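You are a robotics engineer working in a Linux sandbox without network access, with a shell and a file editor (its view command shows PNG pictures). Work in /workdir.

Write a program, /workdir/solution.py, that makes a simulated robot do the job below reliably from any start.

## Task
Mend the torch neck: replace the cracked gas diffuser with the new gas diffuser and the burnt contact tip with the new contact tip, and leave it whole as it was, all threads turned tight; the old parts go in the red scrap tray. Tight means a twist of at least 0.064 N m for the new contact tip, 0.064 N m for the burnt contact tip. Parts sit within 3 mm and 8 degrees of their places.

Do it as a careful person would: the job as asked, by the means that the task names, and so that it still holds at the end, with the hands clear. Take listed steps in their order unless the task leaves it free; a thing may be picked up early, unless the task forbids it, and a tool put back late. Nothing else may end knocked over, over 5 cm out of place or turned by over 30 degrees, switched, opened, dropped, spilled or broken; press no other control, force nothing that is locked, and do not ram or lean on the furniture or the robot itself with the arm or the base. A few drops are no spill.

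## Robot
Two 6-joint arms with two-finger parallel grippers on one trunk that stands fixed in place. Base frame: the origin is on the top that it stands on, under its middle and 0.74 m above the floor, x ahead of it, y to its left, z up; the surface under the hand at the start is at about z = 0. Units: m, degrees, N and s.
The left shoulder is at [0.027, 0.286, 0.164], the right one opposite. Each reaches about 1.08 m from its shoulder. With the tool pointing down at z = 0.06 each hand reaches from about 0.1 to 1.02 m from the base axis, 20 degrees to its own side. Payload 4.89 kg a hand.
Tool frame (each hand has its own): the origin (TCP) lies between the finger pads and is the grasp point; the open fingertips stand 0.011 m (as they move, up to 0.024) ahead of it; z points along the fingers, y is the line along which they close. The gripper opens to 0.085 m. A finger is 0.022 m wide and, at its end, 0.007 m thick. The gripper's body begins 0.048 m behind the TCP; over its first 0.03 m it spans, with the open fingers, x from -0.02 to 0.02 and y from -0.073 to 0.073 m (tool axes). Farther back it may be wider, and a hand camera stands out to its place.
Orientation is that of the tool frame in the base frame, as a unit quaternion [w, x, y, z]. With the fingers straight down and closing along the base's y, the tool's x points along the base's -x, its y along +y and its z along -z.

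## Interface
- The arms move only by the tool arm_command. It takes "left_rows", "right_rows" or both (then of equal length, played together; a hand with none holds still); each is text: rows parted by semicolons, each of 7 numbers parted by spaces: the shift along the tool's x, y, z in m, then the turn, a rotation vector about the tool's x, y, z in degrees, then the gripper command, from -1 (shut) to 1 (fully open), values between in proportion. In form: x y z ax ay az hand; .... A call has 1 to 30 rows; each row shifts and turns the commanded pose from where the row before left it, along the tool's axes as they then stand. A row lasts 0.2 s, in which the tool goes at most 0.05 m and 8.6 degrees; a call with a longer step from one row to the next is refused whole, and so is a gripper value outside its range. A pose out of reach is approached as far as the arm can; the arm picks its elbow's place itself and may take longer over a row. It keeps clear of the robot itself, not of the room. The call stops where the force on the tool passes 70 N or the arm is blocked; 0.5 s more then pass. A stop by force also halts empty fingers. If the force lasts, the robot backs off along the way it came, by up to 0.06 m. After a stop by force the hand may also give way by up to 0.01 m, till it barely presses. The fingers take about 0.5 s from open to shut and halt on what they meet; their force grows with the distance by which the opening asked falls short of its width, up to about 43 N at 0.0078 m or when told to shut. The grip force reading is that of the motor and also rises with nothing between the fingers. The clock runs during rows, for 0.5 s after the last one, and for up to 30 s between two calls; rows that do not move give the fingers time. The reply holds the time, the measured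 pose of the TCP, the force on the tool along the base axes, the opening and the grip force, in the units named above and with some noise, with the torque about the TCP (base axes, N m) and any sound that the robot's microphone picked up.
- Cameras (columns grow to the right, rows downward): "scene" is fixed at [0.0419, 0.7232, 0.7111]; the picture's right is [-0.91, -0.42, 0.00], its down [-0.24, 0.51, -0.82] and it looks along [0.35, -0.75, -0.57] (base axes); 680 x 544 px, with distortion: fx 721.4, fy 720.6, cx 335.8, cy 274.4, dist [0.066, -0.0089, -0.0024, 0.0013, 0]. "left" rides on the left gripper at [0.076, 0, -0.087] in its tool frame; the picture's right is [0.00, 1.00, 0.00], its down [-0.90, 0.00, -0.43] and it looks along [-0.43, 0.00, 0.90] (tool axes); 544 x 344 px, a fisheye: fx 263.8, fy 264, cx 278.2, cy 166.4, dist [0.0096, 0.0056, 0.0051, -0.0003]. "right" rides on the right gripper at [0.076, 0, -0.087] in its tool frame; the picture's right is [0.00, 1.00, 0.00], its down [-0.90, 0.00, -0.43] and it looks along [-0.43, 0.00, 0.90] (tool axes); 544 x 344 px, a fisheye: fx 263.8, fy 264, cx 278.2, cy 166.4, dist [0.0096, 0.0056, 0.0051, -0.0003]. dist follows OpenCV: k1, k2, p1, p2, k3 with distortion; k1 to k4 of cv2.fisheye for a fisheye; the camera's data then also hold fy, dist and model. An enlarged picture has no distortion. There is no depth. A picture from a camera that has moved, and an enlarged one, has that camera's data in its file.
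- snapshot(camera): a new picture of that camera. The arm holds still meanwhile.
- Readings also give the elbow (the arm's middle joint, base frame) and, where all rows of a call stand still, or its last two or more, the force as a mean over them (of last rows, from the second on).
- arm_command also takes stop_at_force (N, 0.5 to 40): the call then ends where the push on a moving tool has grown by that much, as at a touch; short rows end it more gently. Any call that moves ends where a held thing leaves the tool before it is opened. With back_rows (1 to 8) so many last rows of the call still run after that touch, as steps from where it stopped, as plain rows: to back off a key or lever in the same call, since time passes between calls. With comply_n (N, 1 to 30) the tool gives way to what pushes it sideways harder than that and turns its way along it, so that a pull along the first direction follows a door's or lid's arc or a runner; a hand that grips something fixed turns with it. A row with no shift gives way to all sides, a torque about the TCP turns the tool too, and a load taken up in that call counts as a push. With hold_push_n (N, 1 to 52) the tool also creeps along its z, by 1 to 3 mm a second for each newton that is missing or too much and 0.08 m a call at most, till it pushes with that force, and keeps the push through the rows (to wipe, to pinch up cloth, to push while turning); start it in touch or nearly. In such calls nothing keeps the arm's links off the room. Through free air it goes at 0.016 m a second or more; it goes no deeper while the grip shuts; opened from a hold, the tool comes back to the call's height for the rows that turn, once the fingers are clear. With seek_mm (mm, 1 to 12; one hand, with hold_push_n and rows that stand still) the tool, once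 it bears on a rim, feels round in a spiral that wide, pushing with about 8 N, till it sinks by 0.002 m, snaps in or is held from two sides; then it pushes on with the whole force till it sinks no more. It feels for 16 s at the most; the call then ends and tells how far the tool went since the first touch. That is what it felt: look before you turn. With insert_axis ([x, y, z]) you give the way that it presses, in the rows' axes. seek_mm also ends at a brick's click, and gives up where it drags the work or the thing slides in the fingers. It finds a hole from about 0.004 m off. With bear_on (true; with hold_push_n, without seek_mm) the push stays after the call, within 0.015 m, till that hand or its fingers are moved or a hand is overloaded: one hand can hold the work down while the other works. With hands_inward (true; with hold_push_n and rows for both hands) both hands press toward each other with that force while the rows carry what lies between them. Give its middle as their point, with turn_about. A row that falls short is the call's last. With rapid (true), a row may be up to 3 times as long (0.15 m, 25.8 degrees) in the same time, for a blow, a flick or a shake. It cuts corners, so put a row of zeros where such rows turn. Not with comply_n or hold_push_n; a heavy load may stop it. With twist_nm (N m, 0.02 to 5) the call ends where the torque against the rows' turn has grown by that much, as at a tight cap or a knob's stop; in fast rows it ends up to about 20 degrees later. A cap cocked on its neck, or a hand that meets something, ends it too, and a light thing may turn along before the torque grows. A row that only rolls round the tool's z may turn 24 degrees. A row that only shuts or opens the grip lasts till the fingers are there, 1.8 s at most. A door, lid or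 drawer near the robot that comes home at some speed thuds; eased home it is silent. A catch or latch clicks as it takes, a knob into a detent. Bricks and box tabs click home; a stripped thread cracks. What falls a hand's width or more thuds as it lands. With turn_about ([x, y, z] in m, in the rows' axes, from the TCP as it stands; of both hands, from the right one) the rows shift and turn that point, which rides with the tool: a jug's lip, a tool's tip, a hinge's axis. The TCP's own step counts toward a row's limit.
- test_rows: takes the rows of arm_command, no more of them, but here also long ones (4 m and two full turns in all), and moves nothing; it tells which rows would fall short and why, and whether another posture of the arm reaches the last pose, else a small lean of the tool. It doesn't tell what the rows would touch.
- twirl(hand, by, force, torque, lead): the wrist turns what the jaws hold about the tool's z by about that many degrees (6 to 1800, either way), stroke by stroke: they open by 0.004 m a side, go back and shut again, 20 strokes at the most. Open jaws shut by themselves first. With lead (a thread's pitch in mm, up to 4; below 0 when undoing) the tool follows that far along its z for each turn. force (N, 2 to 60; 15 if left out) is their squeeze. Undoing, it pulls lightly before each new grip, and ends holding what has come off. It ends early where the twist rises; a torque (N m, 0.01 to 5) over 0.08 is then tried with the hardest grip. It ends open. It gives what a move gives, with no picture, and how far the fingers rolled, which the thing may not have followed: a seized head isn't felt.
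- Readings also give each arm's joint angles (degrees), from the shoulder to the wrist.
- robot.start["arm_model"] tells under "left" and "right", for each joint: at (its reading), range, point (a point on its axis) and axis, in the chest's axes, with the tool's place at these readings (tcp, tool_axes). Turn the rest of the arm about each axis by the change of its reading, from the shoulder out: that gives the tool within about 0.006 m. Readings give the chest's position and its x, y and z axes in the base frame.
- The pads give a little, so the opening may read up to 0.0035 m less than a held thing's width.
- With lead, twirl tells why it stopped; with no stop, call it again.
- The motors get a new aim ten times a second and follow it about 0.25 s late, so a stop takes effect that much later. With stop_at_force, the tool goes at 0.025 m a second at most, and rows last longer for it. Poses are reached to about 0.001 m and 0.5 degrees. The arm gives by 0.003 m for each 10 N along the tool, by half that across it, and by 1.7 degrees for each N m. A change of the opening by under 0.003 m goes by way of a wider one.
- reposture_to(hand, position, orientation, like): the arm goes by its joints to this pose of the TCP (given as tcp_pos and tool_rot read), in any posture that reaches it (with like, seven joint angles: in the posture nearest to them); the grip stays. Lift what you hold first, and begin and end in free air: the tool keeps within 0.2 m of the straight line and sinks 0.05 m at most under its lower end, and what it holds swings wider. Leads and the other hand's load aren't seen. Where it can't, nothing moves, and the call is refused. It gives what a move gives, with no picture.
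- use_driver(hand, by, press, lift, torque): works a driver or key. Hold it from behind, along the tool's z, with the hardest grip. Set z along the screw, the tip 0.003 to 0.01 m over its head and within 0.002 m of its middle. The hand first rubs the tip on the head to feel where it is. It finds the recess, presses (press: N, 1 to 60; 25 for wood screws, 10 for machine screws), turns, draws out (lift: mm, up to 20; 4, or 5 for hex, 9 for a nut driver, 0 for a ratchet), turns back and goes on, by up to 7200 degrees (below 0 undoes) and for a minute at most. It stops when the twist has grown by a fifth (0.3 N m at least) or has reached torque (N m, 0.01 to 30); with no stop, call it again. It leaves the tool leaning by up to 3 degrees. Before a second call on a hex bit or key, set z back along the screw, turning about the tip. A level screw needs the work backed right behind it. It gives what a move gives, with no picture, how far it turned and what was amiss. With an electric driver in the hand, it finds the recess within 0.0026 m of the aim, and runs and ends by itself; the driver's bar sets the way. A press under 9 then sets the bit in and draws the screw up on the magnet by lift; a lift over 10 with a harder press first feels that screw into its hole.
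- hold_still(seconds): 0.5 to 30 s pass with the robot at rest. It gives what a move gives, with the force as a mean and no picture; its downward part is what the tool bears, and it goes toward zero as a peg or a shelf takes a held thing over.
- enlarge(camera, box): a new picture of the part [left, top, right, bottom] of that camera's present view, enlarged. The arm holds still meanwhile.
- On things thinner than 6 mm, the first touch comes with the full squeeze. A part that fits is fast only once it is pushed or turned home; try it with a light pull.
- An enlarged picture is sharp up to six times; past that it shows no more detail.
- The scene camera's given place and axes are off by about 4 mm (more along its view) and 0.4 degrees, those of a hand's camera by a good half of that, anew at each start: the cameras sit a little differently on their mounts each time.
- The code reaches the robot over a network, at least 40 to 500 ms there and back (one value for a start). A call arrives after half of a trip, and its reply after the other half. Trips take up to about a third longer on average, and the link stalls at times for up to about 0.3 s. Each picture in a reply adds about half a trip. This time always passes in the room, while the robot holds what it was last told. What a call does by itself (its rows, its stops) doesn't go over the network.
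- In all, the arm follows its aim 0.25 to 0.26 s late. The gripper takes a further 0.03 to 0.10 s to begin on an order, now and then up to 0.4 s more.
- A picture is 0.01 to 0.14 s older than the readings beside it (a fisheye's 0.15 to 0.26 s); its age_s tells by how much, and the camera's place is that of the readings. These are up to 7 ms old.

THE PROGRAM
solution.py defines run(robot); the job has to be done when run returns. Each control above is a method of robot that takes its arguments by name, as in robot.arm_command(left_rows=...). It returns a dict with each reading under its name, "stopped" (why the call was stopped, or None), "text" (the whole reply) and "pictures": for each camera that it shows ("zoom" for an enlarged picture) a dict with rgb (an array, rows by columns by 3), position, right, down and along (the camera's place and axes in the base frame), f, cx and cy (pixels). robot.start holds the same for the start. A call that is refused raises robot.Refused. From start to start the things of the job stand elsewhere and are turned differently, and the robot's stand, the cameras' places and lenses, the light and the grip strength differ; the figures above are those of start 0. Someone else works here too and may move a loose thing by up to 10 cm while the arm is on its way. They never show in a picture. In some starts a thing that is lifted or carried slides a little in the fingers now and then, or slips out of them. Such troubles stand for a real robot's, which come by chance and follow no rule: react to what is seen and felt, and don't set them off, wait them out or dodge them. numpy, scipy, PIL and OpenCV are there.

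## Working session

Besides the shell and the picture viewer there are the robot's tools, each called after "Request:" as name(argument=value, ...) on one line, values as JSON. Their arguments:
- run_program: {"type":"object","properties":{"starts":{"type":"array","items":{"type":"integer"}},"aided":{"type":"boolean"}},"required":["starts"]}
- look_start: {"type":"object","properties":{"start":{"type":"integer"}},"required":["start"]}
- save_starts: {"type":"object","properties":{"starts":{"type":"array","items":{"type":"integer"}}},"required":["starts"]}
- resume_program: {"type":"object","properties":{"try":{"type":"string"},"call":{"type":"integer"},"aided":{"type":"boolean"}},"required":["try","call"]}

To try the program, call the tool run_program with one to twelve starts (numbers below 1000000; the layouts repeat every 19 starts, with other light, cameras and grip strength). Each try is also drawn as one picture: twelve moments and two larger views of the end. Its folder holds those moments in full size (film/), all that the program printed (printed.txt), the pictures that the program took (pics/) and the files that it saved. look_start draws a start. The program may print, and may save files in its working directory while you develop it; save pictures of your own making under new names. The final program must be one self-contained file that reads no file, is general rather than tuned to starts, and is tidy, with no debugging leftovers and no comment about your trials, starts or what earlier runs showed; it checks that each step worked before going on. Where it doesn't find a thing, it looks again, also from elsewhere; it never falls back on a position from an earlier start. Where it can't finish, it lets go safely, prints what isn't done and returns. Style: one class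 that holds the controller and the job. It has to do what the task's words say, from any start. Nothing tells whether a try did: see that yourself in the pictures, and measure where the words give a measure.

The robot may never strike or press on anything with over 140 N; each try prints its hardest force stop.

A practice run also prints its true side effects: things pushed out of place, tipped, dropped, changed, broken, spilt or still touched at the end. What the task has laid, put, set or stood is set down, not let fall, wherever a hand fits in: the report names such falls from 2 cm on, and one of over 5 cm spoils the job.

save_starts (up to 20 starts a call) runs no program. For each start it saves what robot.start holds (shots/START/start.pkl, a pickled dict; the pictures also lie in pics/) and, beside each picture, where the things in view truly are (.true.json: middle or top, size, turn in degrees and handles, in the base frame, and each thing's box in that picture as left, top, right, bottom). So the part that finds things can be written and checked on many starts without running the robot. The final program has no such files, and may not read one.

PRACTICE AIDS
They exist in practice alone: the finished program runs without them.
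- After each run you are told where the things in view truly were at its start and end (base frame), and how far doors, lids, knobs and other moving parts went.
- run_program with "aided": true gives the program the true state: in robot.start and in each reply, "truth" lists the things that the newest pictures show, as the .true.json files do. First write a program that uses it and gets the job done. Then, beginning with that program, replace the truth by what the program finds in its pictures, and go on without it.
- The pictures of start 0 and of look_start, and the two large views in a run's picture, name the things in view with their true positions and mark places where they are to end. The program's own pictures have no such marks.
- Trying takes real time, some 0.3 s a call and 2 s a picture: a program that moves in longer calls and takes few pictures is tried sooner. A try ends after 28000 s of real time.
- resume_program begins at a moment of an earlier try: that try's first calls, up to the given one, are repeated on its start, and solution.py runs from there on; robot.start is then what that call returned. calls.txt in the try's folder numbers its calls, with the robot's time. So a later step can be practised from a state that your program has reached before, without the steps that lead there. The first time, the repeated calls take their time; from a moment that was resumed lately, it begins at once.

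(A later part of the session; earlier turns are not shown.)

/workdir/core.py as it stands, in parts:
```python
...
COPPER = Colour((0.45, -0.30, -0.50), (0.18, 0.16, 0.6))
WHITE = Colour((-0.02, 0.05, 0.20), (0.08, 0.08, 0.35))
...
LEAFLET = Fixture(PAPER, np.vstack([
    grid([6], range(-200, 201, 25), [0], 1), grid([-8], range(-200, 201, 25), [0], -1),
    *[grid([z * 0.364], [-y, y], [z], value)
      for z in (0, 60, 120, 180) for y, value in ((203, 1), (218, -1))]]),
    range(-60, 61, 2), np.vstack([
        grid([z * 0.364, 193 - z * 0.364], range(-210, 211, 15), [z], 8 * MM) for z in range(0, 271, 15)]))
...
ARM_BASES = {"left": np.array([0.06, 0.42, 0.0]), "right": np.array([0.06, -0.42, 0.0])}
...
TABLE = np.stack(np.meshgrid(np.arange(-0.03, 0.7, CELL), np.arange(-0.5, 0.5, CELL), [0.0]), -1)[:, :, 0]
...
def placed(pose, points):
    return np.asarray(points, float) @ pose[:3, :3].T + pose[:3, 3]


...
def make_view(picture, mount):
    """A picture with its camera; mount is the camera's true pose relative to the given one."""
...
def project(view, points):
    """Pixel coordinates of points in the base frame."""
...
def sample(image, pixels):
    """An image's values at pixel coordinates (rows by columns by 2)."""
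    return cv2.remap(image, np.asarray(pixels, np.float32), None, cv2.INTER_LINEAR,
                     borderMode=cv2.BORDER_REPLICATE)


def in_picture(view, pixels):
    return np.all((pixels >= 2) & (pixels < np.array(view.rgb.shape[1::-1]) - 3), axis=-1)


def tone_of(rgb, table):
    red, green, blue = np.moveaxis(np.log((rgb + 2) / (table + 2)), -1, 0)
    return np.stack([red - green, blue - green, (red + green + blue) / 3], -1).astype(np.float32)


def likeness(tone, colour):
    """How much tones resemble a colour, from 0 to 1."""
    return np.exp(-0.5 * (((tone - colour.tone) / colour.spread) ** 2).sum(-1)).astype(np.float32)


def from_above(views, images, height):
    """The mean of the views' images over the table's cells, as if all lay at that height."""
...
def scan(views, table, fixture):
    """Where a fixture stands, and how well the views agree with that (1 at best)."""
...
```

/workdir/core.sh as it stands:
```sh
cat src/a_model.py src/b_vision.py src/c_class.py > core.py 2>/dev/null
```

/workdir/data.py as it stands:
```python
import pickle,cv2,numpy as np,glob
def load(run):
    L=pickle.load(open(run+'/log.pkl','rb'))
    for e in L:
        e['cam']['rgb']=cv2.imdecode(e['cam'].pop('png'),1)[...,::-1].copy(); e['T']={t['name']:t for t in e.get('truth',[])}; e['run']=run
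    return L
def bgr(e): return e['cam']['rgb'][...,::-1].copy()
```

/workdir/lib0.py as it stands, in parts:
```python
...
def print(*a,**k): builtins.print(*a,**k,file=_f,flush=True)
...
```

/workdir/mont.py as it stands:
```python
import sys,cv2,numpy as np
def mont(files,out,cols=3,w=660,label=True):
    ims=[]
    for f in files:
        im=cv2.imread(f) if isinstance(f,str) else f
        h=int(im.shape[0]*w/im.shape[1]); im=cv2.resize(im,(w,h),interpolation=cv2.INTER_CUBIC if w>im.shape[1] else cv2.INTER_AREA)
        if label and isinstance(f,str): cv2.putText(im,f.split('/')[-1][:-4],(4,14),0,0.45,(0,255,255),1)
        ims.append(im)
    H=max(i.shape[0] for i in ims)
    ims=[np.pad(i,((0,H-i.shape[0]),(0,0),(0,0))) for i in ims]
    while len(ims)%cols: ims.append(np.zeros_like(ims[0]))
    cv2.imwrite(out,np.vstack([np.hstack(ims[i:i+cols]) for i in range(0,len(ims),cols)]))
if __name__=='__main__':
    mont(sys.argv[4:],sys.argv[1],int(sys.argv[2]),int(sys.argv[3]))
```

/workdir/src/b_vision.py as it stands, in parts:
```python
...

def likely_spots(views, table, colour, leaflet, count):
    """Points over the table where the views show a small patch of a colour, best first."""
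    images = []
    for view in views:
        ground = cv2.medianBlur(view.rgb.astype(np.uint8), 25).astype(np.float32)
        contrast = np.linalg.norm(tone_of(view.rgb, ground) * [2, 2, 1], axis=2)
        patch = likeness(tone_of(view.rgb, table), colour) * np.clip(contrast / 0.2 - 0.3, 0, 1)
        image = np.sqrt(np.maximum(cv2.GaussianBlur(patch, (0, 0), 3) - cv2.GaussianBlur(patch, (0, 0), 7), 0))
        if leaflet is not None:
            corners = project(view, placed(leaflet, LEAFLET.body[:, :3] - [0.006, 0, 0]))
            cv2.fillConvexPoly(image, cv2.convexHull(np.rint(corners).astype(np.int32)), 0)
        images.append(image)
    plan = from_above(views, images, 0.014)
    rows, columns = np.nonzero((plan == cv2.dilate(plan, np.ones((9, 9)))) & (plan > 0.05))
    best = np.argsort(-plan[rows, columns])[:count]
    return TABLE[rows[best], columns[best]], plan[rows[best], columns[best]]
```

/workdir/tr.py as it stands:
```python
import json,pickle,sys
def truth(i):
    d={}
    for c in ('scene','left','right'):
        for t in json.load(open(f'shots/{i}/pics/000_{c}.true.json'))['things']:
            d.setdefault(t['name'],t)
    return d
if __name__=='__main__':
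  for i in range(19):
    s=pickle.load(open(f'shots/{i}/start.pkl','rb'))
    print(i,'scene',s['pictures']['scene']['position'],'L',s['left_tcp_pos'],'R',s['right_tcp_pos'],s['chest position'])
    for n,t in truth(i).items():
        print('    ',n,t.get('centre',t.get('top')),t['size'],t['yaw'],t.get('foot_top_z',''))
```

```bash
cd /workdir && cat > u4.py <<'E'
from core import *
from data import *
from tr import truth
from mont import mont
import time,sys,glob
np.set_printoptions(precision=3,suppress=True,linewidth=200)
def disc(n): return cv2.getStructuringElement(cv2.MORPH_ELLIPSE,(n,n))
IM=[]
def spots(views, table, colour, leaflet, count, a,b):
    images=[]
    for view in views:
        tone=tone_of(view.rgb,table); tone[...,2]=colour.tone[2]
        signal=np.log((view.rgb+2)/(table+2)).min(2).astype(np.float32)
        blob=np.maximum(cv2.morphologyEx(signal,cv2.MORPH_TOPHAT,disc(a)),cv2.morphologyEx(signal,cv2.MORPH_BLACKHAT,disc(b)))
        patch=np.clip(blob/.15-0.3,0,1)*likeness(tone,colour)
        image = np.sqrt(np.maximum(cv2.GaussianBlur(patch, (0, 0), 3) - cv2.GaussianBlur(patch, (0, 0), 7), 0))
        if leaflet is not None:
            corners = project(view, placed(leaflet, LEAFLET.body[:, :3] - [0.006, 0, 0]))
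            cv2.fillConvexPoly(image, cv2.convexHull(np.rint(corners).astype(np.int32)), 0)
        images.append(image)
    plan = from_above(views, images, 0.018)
    for base in ARM_BASES.values(): plan[np.linalg.norm(TABLE-base,axis=2)<0.11]=0
    plan[np.linalg.norm(TABLE,axis=2)<0.07]=0
    plan[placed(np.linalg.inv(leaflet),TABLE)[...,0]>0.05]=0
    rows, columns = np.nonzero((plan == cv2.dilate(plan, np.ones((9, 9)))) & (plan > 0.05))
    best = np.argsort(-plan[rows, columns])[:count]
    return TABLE[rows[best], columns[best]], plan[rows[best], columns[best]]
for run in sorted(glob.glob('runs/020_*')):
    r=int(run.split('start')[1]); L=load(run); V=[make_view(e['cam'],np.eye(4)) for e in L if e['tag']=='survey']; T=truth(r%19)
    g=TABLE[70:260:4,40:120:4]
    tab=np.median(np.concatenate([sample(v.rgb,project(v,g))[in_picture(v,project(v,g))] for v in V]),0)
    out=f'{r}'
    p,s=scan(V,tab,LEAFLET)
    for n,c in (('new gas diffuser',WHITE),('new contact tip',COPPER)):
      for k in ((15,7),(15,15),(13,13)):
        P,s=spots(V,tab,c,p,12,*k); d=np.linalg.norm(P[:,:2]-T[n]['centre'][:2],axis=1)
        o=int(d.argmin()==0)
        out+=' | %d %.0f %.2f/%.2f %s'%(d.argmin(),d.min()*1000,s[d.argmin()],s[o] if len(s)>1 else 0,P[o,:2].round(2) if len(s)>1 else '')
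    print(out)
E
python3 u4.py
```

```text
191 | 0 4 0.64/0.41 [ 0.28 -0.08] | 0 1 0.61/0.46 [0.45 0.26] | 0 1 0.62/0.47 [0.44 0.25] | 0 4 0.51/0.19 [ 0.28 -0.09] | 0 4 0.51/0.21 [ 0.28 -0.1 ] | 0 4 0.51/0.21 [ 0.29 -0.13]
193 | 0 1 0.65/0.43 [ 0.22 -0.07] | 0 1 0.63/0.44 [ 0.22 -0.07] | 0 1 0.64/0.45 [ 0.22 -0.07] | 0 4 0.48/0.27 [ 0.22 -0.16] | 0 4 0.49/0.27 [ 0.22 -0.16] | 0 4 0.49/0.27 [ 0.22 -0.16]
194 | 0 4 0.58/0.42 [0.27 0.  ] | 0 4 0.56/0.42 [0.27 0.  ] | 0 4 0.56/0.42 [0.27 0.  ] | 0 3 0.45/0.19 [0.27 0.01] | 0 3 0.46/0.22 [0.27 0.02] | 0 3 0.46/0.21 [0.28 0.1 ]
196 | 0 2 0.68/0.42 [0.44 0.1 ] | 0 1 0.65/0.44 [0.45 0.11] | 0 1 0.66/0.44 [0.45 0.11] | 0 1 0.53/0.19 [ 0.27 -0.03] | 0 1 0.54/0.21 [0.29 0.06] | 0 1 0.54/0.20 [0.29 0.06]
197 | 0 1 0.67/0.48 [ 0.32 -0.02] | 0 1 0.65/0.47 [ 0.32 -0.02] | 0 1 0.66/0.42 [ 0.52 -0.36] | 0 1 0.49/0.23 [ 0.27 -0.03] | 0 1 0.51/0.23 [ 0.27 -0.04] | 0 1 0.51/0.23 [ 0.27 -0.04]
198 | 0 3 0.52/0.49 [0.55 0.25] | 0 7 0.52/0.50 [0.58 0.25] | 0 7 0.51/0.51 [0.58 0.25] | 0 2 0.38/0.25 [ 0.28 -0.03] | 0 2 0.37/0.25 [ 0.27 -0.03] | 0 2 0.39/0.23 [ 0.27 -0.03]
199 | 0 4 0.67/0.46 [0.27 0.06] | 0 4 0.65/0.46 [0.27 0.06] | 0 4 0.66/0.46 [0.27 0.06] | 0 4 0.47/0.21 [0.28 0.16] | 0 4 0.48/0.21 [0.28 0.17] | 0 4 0.48/0.21 [0.28 0.16]
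200 | 0 4 0.68/0.41 [0.42 0.18] | 0 4 0.66/0.45 [0.41 0.18] | 0 4 0.67/0.43 [0.41 0.18] | 0 2 0.53/0.18 [0.22 0.09] | 0 2 0.54/0.21 [0.21 0.02] | 0 2 0.54/0.21 [0.22 0.1 ]
201 | 0 4 0.64/0.46 [ 0.22 -0.08] | 0 4 0.61/0.46 [ 0.22 -0.08] | 0 4 0.62/0.46 [ 0.22 -0.08] | 0 3 0.53/0.19 [ 0.22 -0.09] | 0 3 0.54/0.21 [ 0.22 -0.1 ] | 0 3 0.54/0.21 [ 0.22 -0.09]
204 | 0 3 0.67/0.50 [0.17 0.07] | 0 3 0.65/0.50 [0.17 0.07] | 0 3 0.66/0.50 [0.17 0.07] | 0 3 0.54/0.30 [0.15 0.09] | 0 3 0.57/0.32 [0.15 0.09] | 0 3 0.57/0.32 [0.15 0.09]
205 | 0 4 0.53/0.40 [ 0.22 -0.04] | 0 4 0.53/0.40 [ 0.22 -0.04] | 0 4 0.53/0.40 [ 0.22 -0.04] | 0 2 0.43/0.25 [ 0.21 -0.03] | 0 2 0.44/0.29 [ 0.21 -0.03] | 0 2 0.44/0.27 [ 0.21 -0.03]
208 | 0 4 0.55/0.45 [0.27 0.07] | 0 4 0.55/0.45 [0.47 0.27] | 0 4 0.55/0.45 [0.27 0.07] | 0 2 0.49/0.21 [0.28 0.15] | 0 2 0.50/0.21 [0.28 0.16] | 0 2 0.50/0.21 [0.28 0.16]
```

```bash
cd /workdir && python3 - <<'E'
from data import *
from mont import mont
ims=[]
for r in (197,200):
    L=load(f'runs/020_start{r}')
    ims+=[bgr(e) for e in L]
mont(ims,'pics/a.png',4,480)
E
```

```text
(no output)
```

View /workdir/pics/a.png

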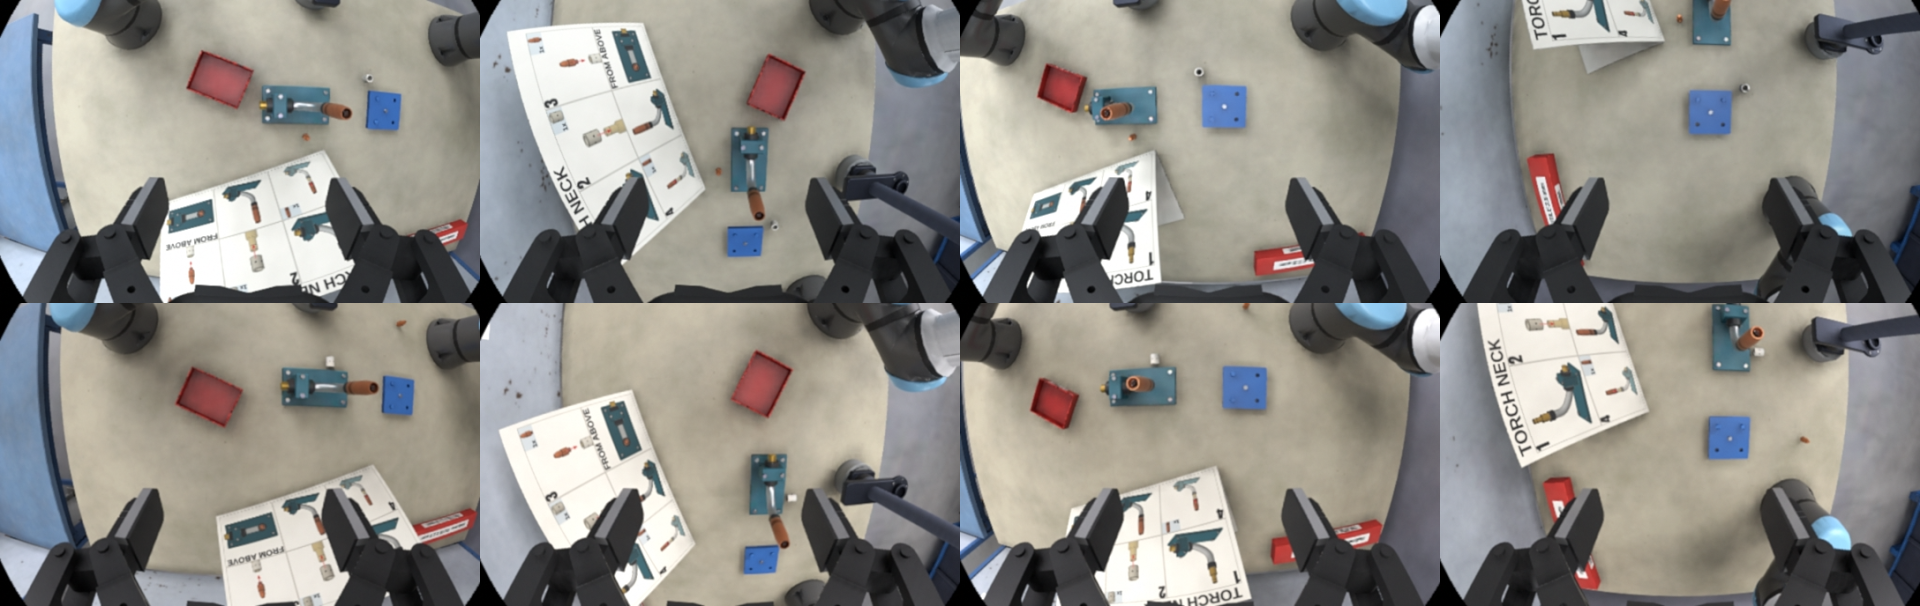

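```bash
cd /workdir && python3 - <<'E'
s=open('src/b_vision.py').read()
i=s.index('def likely_spots')
s=s[:i]+'''def likely_spots(views, table, colour, leaflet, count):
    """Points in front of the robot where the views show a small patch of a colour, best first."""
    images = []
    for view in views:
        tone = tone_of(view.rgb, table)
        tone[..., 2] = colour.tone[2]
        paleness = np.log((view.rgb + 2) / (table + 2)).min(2).astype(np.float32)
        light, dark = (cv2.morphologyEx(paleness, kind, cv2.getStructuringElement(cv2.MORPH_ELLIPSE, (n, n)))
                       for kind, n in ((cv2.MORPH_TOPHAT, 15), (cv2.MORPH_BLACKHAT, 7)))
        patch = likeness(tone, colour) * np.clip(np.maximum(light, dark) / 0.15 - 0.3, 0, 1)
        image = np.sqrt(np.maximum(cv2.GaussianBlur(patch, (0, 0), 3) - cv2.GaussianBlur(patch, (0, 0), 7), 0))
        if leaflet is not None:
            corners = project(view, placed(leaflet, LEAFLET.body[:, :3] - [0.006, 0, 0]))
            cv2.fillConvexPoly(image, cv2.convexHull(np.rint(corners).astype(np.int32)), 0)
        images.append(image)
    plan = from_above(views, images, 0.018)
    for x, y, _, radius in TRUNK:
        plan[np.linalg.norm(TABLE - [x, y, 0], axis=2) < radius] = 0
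    if leaflet is not None:
        plan[placed(np.linalg.inv(leaflet), TABLE)[..., 0] > 0.05] *= 0.5
    rows, columns = np.nonzero((plan == cv2.dilate(plan, np.ones((9, 9)))) & (plan > 0.2))
    best = np.argsort(-plan[rows, columns])[:count]
    return TABLE[rows[best], columns[best]]
'''
open('src/b_vision.py','w').write(s)
E
cat lib0.py; cat e8.py | head -120
```

```text
import numpy as np, time, pickle
from scipy.spatial.transform import Rotation as Rot
np.set_printoptions(precision=4,suppress=True,linewidth=200)
import builtins
_f=open('out.txt','w')
def print(*a,**k): builtins.print(*a,**k,file=_f,flush=True)
def down(yaw):
    "tool down; yaw=0: camera toward the robot"
    return Rot.from_euler('z',yaw,degrees=True).as_matrix()@np.diag([-1.,1,-1])
def f1(v,n=1): return '['+' '.join('%.*f'%(n,x) for x in v)+']'
class B:
    def __init__(s,robot):
        s.r=robot; s.st=robot.start; s.g={h:s.st[h+'_gripper_width']/0.0425-1 for h in('left','right')}
        s.g={h:(-1 if s.st[h+'_finger_force']>8 else min(1,max(-1,v))) for h,v in s.g.items()}
        s.n=0; s.cmd={h:s.pose(h) for h in s.g}; s.quiet=False
    def call(s,name,**k):
        o=getattr(s.r,name)(**k); s.n+=1
        if 'left_tcp_pos' in o: s.st=o
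        return o
    def pose(s,h):
        q=s.st[h+'_tool_rot']; return np.array(s.st[h+'_tcp_pos']),Rot.from_quat([*q[1:],q[0]]).as_matrix()
    def sync(s,h): s.cmd[h]=s.pose(h)
    def rows(s,h,p1,R1,g,step=0.045,turn=8.):
        p,R=s.cmd[h]; p1=np.array(p1,float); R1=R if R1 is None else R1
        rv=Rot.from_matrix(R.T@R1).as_rotvec()
        n=int(max(1,np.ceil(np.linalg.norm(p1-p)/step),np.ceil(np.degrees(np.linalg.norm(rv))/turn)))
        out=[]
        for i in range(n):
            Ri=R@Rot.from_rotvec(rv*i/n).as_matrix()
            out.append([*(Ri.T@(p1-p)/n),*np.degrees(rv/n),g])
        s.cmd[h]=(p1,R1)
        return out
    def txt(s,rows): return ';'.join(' '.join('%.6f'%v for v in r) for r in rows)
    def move(s,h,p,R=None,g=None,step=0.045,turn=8.,wait=0,**k):
        if g is not None: s.g[h]=g
        rows=s.rows(h,p,R,s.g[h],step,turn)+[[0]*6+[s.g[h]]]*wait
        for i in range(0,len(rows),30):
            o=s.call('arm_command',**{h+'_rows':s.txt(rows[i:i+30])},**k)
            if o['stopped']: break
        s.show(h,'move',o)
        if o['stopped']: s.sync(h)
        return o
    def grip(s,h,g):
        s.g[h]=g
        o=s.call('arm_command',**{h+'_rows':s.txt([[0]*6+[g]])}); s.show(h,'grip',o); return o
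    def still(s,h,t=0.5):
        o=s.call('hold_still',seconds=t); s.show(h,'still',o); return o
    def show(s,h,tag,o):
        if s.quiet: return
        P,R=s.pose(h); p,Rc=s.cmd[h]
        print(s.n,tag,h[0],o.get('time_s'),f1(P*1000),'err',f1((P-p)*1000),f1(Rot.from_matrix(R@Rc.T).as_rotvec(degrees=True)),'yaw %.0f'%np.degrees(np.arctan2(-R[1,0],-R[0,0])),'F',f1(o[h+'_force']),'T',f1(o[h+'_wrist_torque'],2),'w',o[h+'_gripper_width'],o[h+'_finger_force'],(o['stopped'] or '')[:70])
        extra=[l for l in o['text'].split('\n') if not l.startswith(('stopped in','time_s','left_','right_','chest')) and 'joints allow' not in l]
        if extra: print('     ',extra)
    def truth(s,o=None,show=()):
        o=o or s.st
        T={t['name']:t for t in o.get('truth',[])}
        for n,t in T.items():
            if any(k in n for k in show): print('      T',n,t.get('centre'),'yaw',t.get('yaw'),'tilt',t.get('tilt'),t.get('foot_top_z'))
        return T
    def proj(s,c,P):
        d=np.array(P)-c['position']; x,y,z=d@c['right'],d@c['down'],d@c['along']
        if c.get('model')=='fisheye':
            r=np.hypot(x,y); th=np.arctan2(r,z); k=c['dist']; td=th*(1+k[0]*th**2+k[1]*th**4+k[2]*th**6+k[3]*th**8)
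            return c['cx']+c['f']*td*x/r,c['cy']+c['fy']*td*y/r
        return c['cx']+c['f']*x/z,c['cy']+c['f']*y/z
    def cam(s,h):
        if h=='scene':
            if not hasattr(s,'sc'): s.sc=s.r.start.get('pictures',{}).get('scene') or s.call('snapshot',camera='scene')['pictures']['scene']
            return s.sc
        c=dict(f=263.8,fy=264,cx=278.2,cy=166.4,dist=[0,0,0,0],model='fisheye')
        p,R=s.pose(h); c['position']=p+R@[0.076,0,-0.087]; c['right']=R@[0,1,0]; c['down']=R@[-.903,0,-.43]; c['along']=R@[-.43,0,.903]
        return c
    def zoom(s,h,P,half=45,c=None):
        u,v=s.proj(c or s.cam(h),P); a=0.8 if h=='scene' else 1
        if h!='scene': u=np.clip(u,half+1,543-half); v=np.clip(v,half+1,343-half)
        o=s.call('enlarge',camera=h,box=[int(u-half),int(v-half*a),int(u+half),int(v+half*a)])
        return o
    def settle(s,h,p,R,tol=0.0004,n=6):
        p=np.array(p,float); q=s.quiet; s.quiet=True
        for i in range(n):
            P,Rm=s.pose(h); e=p-P; a=Rot.from_matrix(R@Rm.T).as_rotvec()
            if np.linalg.norm(e[:2])<tol and abs(e[2])<2*tol and np.linalg.norm(a)<0.008: break
            s.move(h,s.cmd[h][0]+0.7*e,Rot.from_rotvec(a*(np.linalg.norm(a)>0.008)).as_matrix()@s.cmd[h][1])
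        s.quiet=q; print('   settled',i,f1((s.pose(h)[0]-p)*1000))
    def go(s,h,p,R,g=None,**k):
        s.move(h,p,R,g,**k); s.settle(h,p,R)
    def twirl(s,h,**k):
        o=s.call('twirl',hand=h,**k); s.show(h,'twirl',o); s.sync(h); return o
def G(w): return w/0.0425-1
def run(robot):
    b=B(robot); b.quiet=True; D=down(0); res=[]
    def test(h,pts):
        p,R=b.cmd[h]; rows=[]
        for q,Q in pts:
            rows.append([*(R.T@(np.array(q)-p)),*Rot.from_matrix(R.T@Q).as_rotvec(degrees=True),0]); p,R=np.array(q),Q
        t=robot.test_rows(**{h+'_rows':b.txt(rows)})['text']
        if 'every' in t: return 'ok'
        return t[t.index('(')+1:].split(';')[0].replace('the arm would meet the','')+' '+t.split('short by')[1][:7]
    b.move('right',[0.3,-0.1,0.3],down(45))
    for a in range(0,141,10):
        o=b.move('left',[0.06+0.38*np.cos(np.radians(a)),0.42+0.38*np.sin(np.radians(a)),0.5],down(a))
        if a in (30,70,110): b.call('snapshot',camera='left')
        if a in (70,100,140):
            print(a,o['left_joint angles'],o['left_elbow'],o['stopped'])
            for name,P in (('tip10',(0.041,0.242)),('dif14',(0.066,0.163)),('tip11',(0.26,0.28)),('tip14',(0.275,0.309)),('d18',(0.296,0.282)),('x',(0.15,0.3)),('y',(0.35,0.38))):
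                print('R',name,[test('right',[([0.2,P[1],0.25],down(yaw)),([*P,0.25],down(yaw)),([*P,0.03],down(yaw))]) for yaw in (0,70,140)])
        if a==100:
            b.move('right',[0.3,0.0,0.45],down(90)@Rot.from_euler('y',-60,degrees=True).as_matrix()); b.call('snapshot',camera='right'); b.move('right',[0.3,-0.1,0.3],down(45))
```

```bash
cd /workdir && wc -l e*.py; cat e6.py | head -130; cat runs/011_start100/calls.txt | cut -c1-150 | sed -n 1,12p
```

```text
   18 e1.py
   78 e10.py
   17 e11.py
   21 e2.py
   27 e3.py
   48 e4.py
   14 e5.py
   81 e6.py
   16 e7.py
   20 e8.py
   20 e9.py
  360 total
import cv2
def G(w): return w/0.0425-1
def look_pose(cam,at,yaw):
    a=np.array(at,float)-cam; a/=np.linalg.norm(a); y=down(yaw)[:,1]; y=y-a*(y@a); y/=np.linalg.norm(y); d=np.cross(a,y)
    C=np.array([[0,-.9034,-.4289],[1,0,0],[0,-.4289,.9034]])
    R=np.column_stack([y,d,a])@C.T; R=Rot.from_matrix(R).as_matrix()
    return np.array(cam)-R@[0.0764,0,-0.0878],R
def run(robot):
    b=B(robot); h='right'; D=down(0); log=[]; b.quiet=True
    T={}
    def upd():
        for t in b.st.get('truth',[]):
            if 'centre' in t or t['name'] not in T: T[t['name']]=t
    def rec(tag,o):
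        b.st['truth']=o['truth']; upd()
        c=dict(list(o['pictures'].values())[0]); c['png']=cv2.imencode('.png',c.pop('rgb')[...,::-1])[1]
        log.append(dict(tag=tag,cam=c,truth=o['truth'],pose=b.pose(h),w=b.st['right_gripper_width'],j=b.st['right_joint angles']))
    def snap(tag): rec(tag,b.call('snapshot',camera=h))
    def zoom(tag,P,half=45): rec(tag,b.zoom(h,P,half))
    def C(n): upd(); t=T[n]; return np.array(t.get('centre',t.get('top')),float)
    def held(n,tag):
        p,R=b.pose(h); c=C(n); print('%6.1f'%b.st['time_s'],n,tag,'inhand',f1(R.T@(c-p)*1000,0),'at',f1(c*1000,0),'tilt',T[n]['tilt'],'w',b.st['right_gripper_width'],b.st['right_finger_force'],b.st.get('heard',''))
        if np.linalg.norm(c-p)>0.04: raise RuntimeError('lost '+n)
    def carry(n,P,R=D):
        p=b.pose(h)[0]; z=0.26 if n=='gas nozzle' else 0.25
        for tag,q in(('up',[p[0],p[1],z]),('over',[P[0],P[1],z]),('down',P)):
            b.move(h,q,R if tag!='up' else None,step=0.025); held(n,tag)
    def fetch(n,dz,R,g):
        p=b.pose(h)[0]; b.move(h,[p[0],p[1],0.25],None)
        c0=C(n); b.move(h,[*c0[:2],0.25],R,g); snap('above '+n); c=C(n); zoom('above '+n,c)
        b.move(h,[*c[:2],c[2]+dz+0.05],R); c=C(n); b.go(h,[*c[:2],c[2]+dz+0.04],R); zoom('near '+n,c)
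        c=C(n); b.go(h,[*c[:2],c[2]+dz],R,step=0.01); b.grip(h,-1); print('moved',n,f1((c-c0)*1000,0)); held(n,'grip')
    def put(n,P):
        carry(n,np.array(P)+[0,0,0.015]); b.move(h,np.array(P)-[0,0,0.015],D,step=0.002,stop_at_force=4); held(n,'set'); b.grip(h,G(b.st['right_gripper_width']+0.015))
        p=b.pose(h)[0]; b.move(h,[p[0],p[1],0.25],None); print('    left',n,C(n),T[n]['tilt'])
    def tw(**k):
        for i in range(5):
            o=b.twirl(h,**k); print(b.st['time_s'],o['stopped'],o['fingers rolled'],o['strokes'],b.pose(h)[0],b.st['right_gripper_width'],o.get('heard',''))
            if o['stopped']: break
        b.g[h]=-1 if o['right_finger_force']>8 else G(o['right_gripper_width'])
    upd(); T0=dict(T)
    try:
        b.move('left',[0.42,0.50,0.42],D)
        for cam,at,yaw in (([0.22,-0.15,0.52],[0.27,-0.12,0],0),([0.22,0.15,0.52],[0.25,0.15,0],0),([0.25,0.0,0.52],[0.25,0.1,0],90)):
            o=b.move(h,*look_pose(cam,at,yaw),g=1,wait=2); print([l for l in o['text'].split('\n') if 'reach' in l],end=''); snap('survey')
        x,y,_=C('gas nozzle'); top=np.array([x,y,0.19])
        for yaw,tilt in((140,0),(50,0),(-40,0),(50,20)):
            R=down(yaw)@Rot.from_euler('y',tilt,degrees=True).as_matrix()
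            b.move(h,top-R[:,2]*0.05,R,G(0.05),wait=2); zoom('calib',top,60)
        b.go(h,[x,y,0.24],D); b.go(h,[x,y,0.166],D,step=0.02); b.grip(h,-1); held('gas nozzle','grip')
        b.move(h,[x,y,0.19],D,step=0.003); held('gas nozzle','popped'); b.move(h,[x,y,0.26],D,step=0.015); zoom('held gas nozzle',[x,y,0.26],110)
        tr=C('red scrap tray'); others=[C(n)[:2] for n in('new gas diffuser','new contact tip','red scrap tray')]+[[x,y],[x,y-0.08],[x,y+0.2]]
        spots=[np.array([sx,sy]) for sx in np.arange(0.15,0.31,0.02) for sy in np.arange(-0.2,0.2,0.02)]
        sp=max(spots,key=lambda s:min(np.linalg.norm(s-o) for o in others))
        put('gas nozzle',[*sp,0.055])
        b.go(h,[x,y,0.23],down(90),G(0.03)); zoom('old tip',[x,y,0.17],60)
        b.go(h,[x,y,0.183],down(90),step=0.01)
        tw(by=-1800,lead=-1.25,force=25); held('burnt contact tip','off')
        p=b.pose(h)[0]; b.move(h,[x,y,0.22],None); zoom('held burnt',[x,y,0.2],60); b.move(h,[x,y,0.22],down(90)); 
        put('burnt contact tip',C('red scrap tray')*[1,1,0]+[0.015,0,0.035])
        b.go(h,[x,y,0.2],D,G(0.035)); zoom('old diffuser',[x,y,0.15]); b.go(h,[x,y,0.163],D,step=0.01); b.grip(h,-1); held('cracked gas diffuser','grip')
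        b.move(h,[x,y,0.2],D,step=0.005); zoom('held cracked',[x,y,0.18],60)
        put('cracked gas diffuser',C('red scrap tray')*[1,1,0]+[-0.015,0,0.032])
        b.move(h,[x,y,0.25],D); b.go(h,[x,y,0.19],D); zoom('stem',[x,y,0.145])
        n='new gas diffuser'; c=C(n); yaw=np.degrees(np.arctan2(y-c[1],x-c[0])); yaw=(yaw+130)%360-130; yaw=np.clip(yaw,-80,170)
        fetch(n,0.017,down(yaw),G(0.035)); carry(n,[x,y,0.195]); p=b.pose(h)[0]; off=C(n)-p; b.go(h,[x-off[0],y-off[1],0.173-off[2]],D); zoom('held '+n,C(n),60)
        b.move(h,[x-off[0],y-off[1],0.14-off[2]],D,step=0.002,stop_at_force=5); held(n,'on'); b.grip(h,G(0.03)); b.move(h,[x,y,0.21],D,step=0.02); zoom('seated diffuser',[x,y,0.15])
        n='new contact tip'; c=C(n); yaw=np.degrees(np.arctan2(y-c[1],x-c[0])); yaw=(yaw+130)%360-130; yaw=np.clip(yaw,-60,140); yaw+=(T[n]['yaw']-yaw+30)%60-30
        fetch(n,0.014,down(yaw),G(0.03)); carry(n,[x,y,0.2]); p=b.pose(h)[0]; off=C(n)-p; b.go(h,[x-off[0],y-off[1],0.182-off[2]],D); zoom('held '+n,C(n),60)
        b.move(h,[x-off[0],y-off[1],0.165-off[2]],D,step=0.001,stop_at_force=4); held(n,'on')
        tw(by=1800,lead=1.25,force=25,torque=0.12); held(n,'screwed')
        b.grip(h,G(0.03)); b.move(h,[x,y,0.23],None); zoom('seated tip',[x,y,0.17],60)
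        n='gas nozzle'; fetch(n,0.016,D,G(0.045)); carry(n,[x,y,0.255]); p=b.pose(h)[0]; off=C(n)-p; b.go(h,[x-off[0],y-off[1],0.235-off[2]],D); zoom('held '+n,C(n),110)
        o=b.move(h,[x-off[0],y-off[1],0.14-off[2]],D,step=0.004,stop_at_force=25); held(n,'on'); print(o['right_force'])
        b.grip(h,G(0.045)); b.move(h,[x,y,0.26],D); zoom('done',top,60)
    except Exception as e:
        print('EXC',repr(e))
        try:
            b.call('hold_still',seconds=3); p=b.pose(h)[0]; b.move(h,[p[0],p[1],0.3],None,1); b.move(h,*look_pose([0.25,0.0,0.52],[0.25,0.1,0],90)); snap('lost')
        except Exception as e: print('EXC',repr(e))
    pickle.dump(log,open('log.pkl','wb'))
1 2.2 s arm_command
2 4.6 s arm_command
3 4.9 s snapshot
4 7.8 s arm_command
5 8.1 s snapshot
6 11.9 s arm_command
7 12.3 s snapshot
8 15.2 s arm_command
9 15.5 s enlarge
10 19.4 s arm_command
11 19.7 s enlarge
12 23.5 s arm_command
```

```bash
cd /workdir && python3 - <<'E'
from data import *
from mont import mont
L=load('runs/011_start100')
ims=[]
for e in L[3:]:
    im=bgr(e); cv2.putText(im,e['tag'],(5,25),0,0.8,(0,255,255),2); ims.append(im); print(e['tag'],im.shape,round(e['cam']['f']),e['w'],end='; ')
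mont(ims,'pics/a.png',8,240)
E
cat e10.py | sed -n 1,80p | cut -c1-260
```

```text
calib (544, 544, 3) 1145 0.0501; calib (544, 544, 3) 1143 0.0501; calib (544, 544, 3) 1145 0.0501; calib (544, 544, 3) 1143 0.0501; held gas nozzle (544, 544, 3) 519 0.0248; old tip (544, 544, 3) 1149 0.03; held burnt (544, 544, 3) 1114 0.0122; old diffuser (544, 544, 3) 1554 0.0357; held cracked (544, 544, 3) 1128 0.0184; stem (544, 544, 3) 1549 0.0332; above new gas diffuser (344, 544, 3) 264 0.0352; above new gas diffuser (544, 544, 3) 1377 0.0352; near new gas diffuser (544, 544, 3) 1558 0.0352; held new gas diffuser (544, 544, 3) 1112 0.0184; seated diffuser (544, 544, 3) 1396 0.0302; above new contact tip (344, 544, 3) 264 0.0302; above new contact tip (544, 544, 3) 1339 0.0302; near new contact tip (544, 544, 3) 1556 0.0302; held new contact tip (544, 544, 3) 1102 0.0128; lost (344, 544, 3) 264 0.0853; import cv2
def G(w): return w/0.0425-1
def look_pose(cam,at,yaw):
    a=np.array(at,float)-cam; a/=np.linalg.norm(a); y=down(yaw)[:,1]; y=y-a*(y@a); y/=np.linalg.norm(y); d=np.cross(a,y)
    C=np.array([[0,-.9034,-.4289],[1,0,0],[0,-.4289,.9034]])
    R=np.column_stack([y,d,a])@C.T; R=Rot.from_matrix(R).as_matrix()
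    return np.array(cam)-R@[0.0764,0,-0.0878],R
def run(robot):
    b=B(robot); h='right'; D=down(0); log=[]; b.quiet=True
    T={}
    def upd():
        for t in b.st.get('truth',[]):
            if 'centre' in t or t['name'] not in T: T[t['name']]=t
    def rec(tag,o):
        b.st['truth']=o['truth']; upd()
        c=dict(list(o['pictures'].values())[0]); c['png']=cv2.imencode('.png',c.pop('rgb')[...,::-1])[1]
        log.append(dict(tag=tag,cam=c,truth=o['truth'],pose=b.pose(h),w=b.st['right_gripper_width'],j=b.st['right_joint angles']))
    def snap(tag): rec(tag,b.call('snapshot',camera=h))
    def zoom(tag,P,half=45): rec(tag,b.zoom(h,P,half))
    def C(n): upd(); t=T[n]; return np.array(t.get('centre',t.get('top')),float)
    def held(n,tag):
        p,R=b.pose(h); c=C(n); print('%6.1f'%b.st['time_s'],n,tag,'inhand',f1(R.T@(c-p)*1000,0),'at',f1(c*1000,0),'tilt',T[n]['tilt'],'w',b.st['right_gripper_width'],b.st['right_finger_force'],b.st.get('heard',''))
        if np.linalg.norm(c-p)>0.04: raise RuntimeError('lost '+n)
    def carry(n,P,R=D):
        p=b.pose(h)[0]; z=0.26 if n=='gas nozzle' else 0.25
        for tag,q in(('up',[p[0],p[1],z]),('over',[P[0],P[1],z]),('down',P)):
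            b.move(h,q,R if tag!='up' else None,step=0.025); held(n,tag)
    def fetch(n,dz,R,g):
        p=b.pose(h)[0]; b.move(h,[p[0],p[1],0.25],None)
        c0=C(n); b.move(h,[*c0[:2],0.25],R,g); snap('above '+n); c=C(n); zoom('above '+n,c)
        b.move(h,[*c[:2],c[2]+dz+0.05],R); c=C(n); b.go(h,[*c[:2],c[2]+dz+0.04],R); zoom('near '+n,c)
        c=C(n); b.go(h,[*c[:2],c[2]+dz],R,step=0.01); b.grip(h,-1); print('moved',n,f1((c-c0)*1000,0)); held(n,'grip')
    def put(n,P):
        carry(n,np.array(P)+[0,0,0.015]); b.move(h,np.array(P)-[0,0,0.015],D,step=0.002,stop_at_force=4); held(n,'set'); b.grip(h,G(b.st['right_gripper_width']+0.015))
        p=b.pose(h)[0]; b.move(h,[p[0],p[1],0.25],None); print('    left',n,C(n),T[n]['tilt'])
    def tw(**k):
        for i in range(5):
            o=b.twirl(h,**k); print(b.st['time_s'],o['stopped'],o['fingers rolled'],o['strokes'],b.pose(h)[0],b.st['right_gripper_width'],o.get('heard',''))
            if o['stopped']: break
        b.g[h]=-1 if o['right_finger_force']>8 else G(o['right_gripper_width'])
    upd(); T0=dict(T)
    def side(tag,P,half,yaws=(0,),el=10,d=0.2):
        P=np.array(P,float)
        for yaw in yaws:
            a=Rot.from_euler('z',yaw,degrees=True).apply([np.cos(np.radians(el)),0,-np.sin(np.radians(el))])
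            p,R=look_pose(P-a*d,P,yaw)
            p0,R0=b.pose(h); b.move(h,[p0[0],p0[1],0.3],R0); b.move(h,[p[0],p[1],0.3],R); b.move(h,p,R,wait=2); zoom(tag,P,half); print(tag,b.pose(h)[0]-p)
            b.move(h,[p[0],p[1],0.3],R); b.move(h,[p[0],p[1],0.3],D)
    try:
        b.move('left',[0.42,0.50,0.42],D)
        x,y,_=C('gas nozzle'); top=np.array([x,y,0.19])
        b.move(h,[x,y,0.3],D,1)
        for yaw,tilt in((140,0),(50,0),(-40,0),(50,20)):
            R=down(yaw)@Rot.from_euler('y',tilt,degrees=True).as_matrix()
            b.move(h,top-R[:,2]*0.05,R,G(0.085),wait=2); zoom('calib',top,60)
        def tilted(tag,P,half,yaw=20,tilt=-45,d=0.045):
            P=np.array(P,float); R=down(yaw)@Rot.from_euler('y',tilt,degrees=True).as_matrix()
            p0,R0=b.pose(h); b.move(h,[p0[0],p0[1],0.28],R0,1); p=P-R[:,2]*d; b.move(h,[p[0],p[1],0.28],R); b.move(h,p,R,wait=2); zoom(tag,P,half); print(tag,b.pose(h)[0]-p,R[:,2])
            b.move(h,[p[0],p[1],0.28],R); b.move(h,[p[0],p[1],0.28],D)
        tilted('side nozzle',[x,y,0.15],100,yaw=90,tilt=-50,d=0.06)
        b.go(h,[x,y,0.24],D); b.go(h,[x,y,0.166],D,step=0.02); b.grip(h,-1); held('gas nozzle','grip')
        b.move(h,[x,y,0.19],D,step=0.003); held('gas nozzle','popped'); b.move(h,[x,y,0.26],D,step=0.015)
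        put('gas nozzle',[0.3,-0.15,0.055])
        tilted('side old',[x,y,0.15],90,yaw=90,tilt=-50,d=0.06)
        tilted('side new tip',C('new contact tip'),45,yaw=45,tilt=-35,d=0.06)
        tilted('side new diffuser',C('new gas diffuser'),45,yaw=-70,tilt=-35,d=0.06)
        b.go(h,[x,y,0.23],down(90),G(0.03)); zoom('old tip',[x,y,0.17],60)
        b.go(h,[x,y,0.183],down(90),step=0.01)
        tw(by=-1800,lead=-1.25,force=25); held('burnt contact tip','off')
        p=b.pose(h)[0]; b.move(h,[x,y,0.22],None); b.move(h,[x,y,0.22],down(90)); 
        put('burnt contact tip',C('red scrap tray')*[1,1,0]+[0.015,0,0.035])
        b.go(h,[x,y,0.2],D,G(0.035)); b.go(h,[x,y,0.163],D,step=0.01); b.grip(h,-1); held('cracked gas diffuser','grip')
        b.move(h,[x,y,0.2],D,step=0.005)
        put('cracked gas diffuser',C('red scrap tray')*[1,1,0]+[-0.015,0,0.032])
        tilted('side stem',[x,y,0.135],60,yaw=90,tilt=-50,d=0.06)
    except Exception as e:
        print('EXC',repr(e))
    pickle.dump(log,open('log.pkl','wb'))
```

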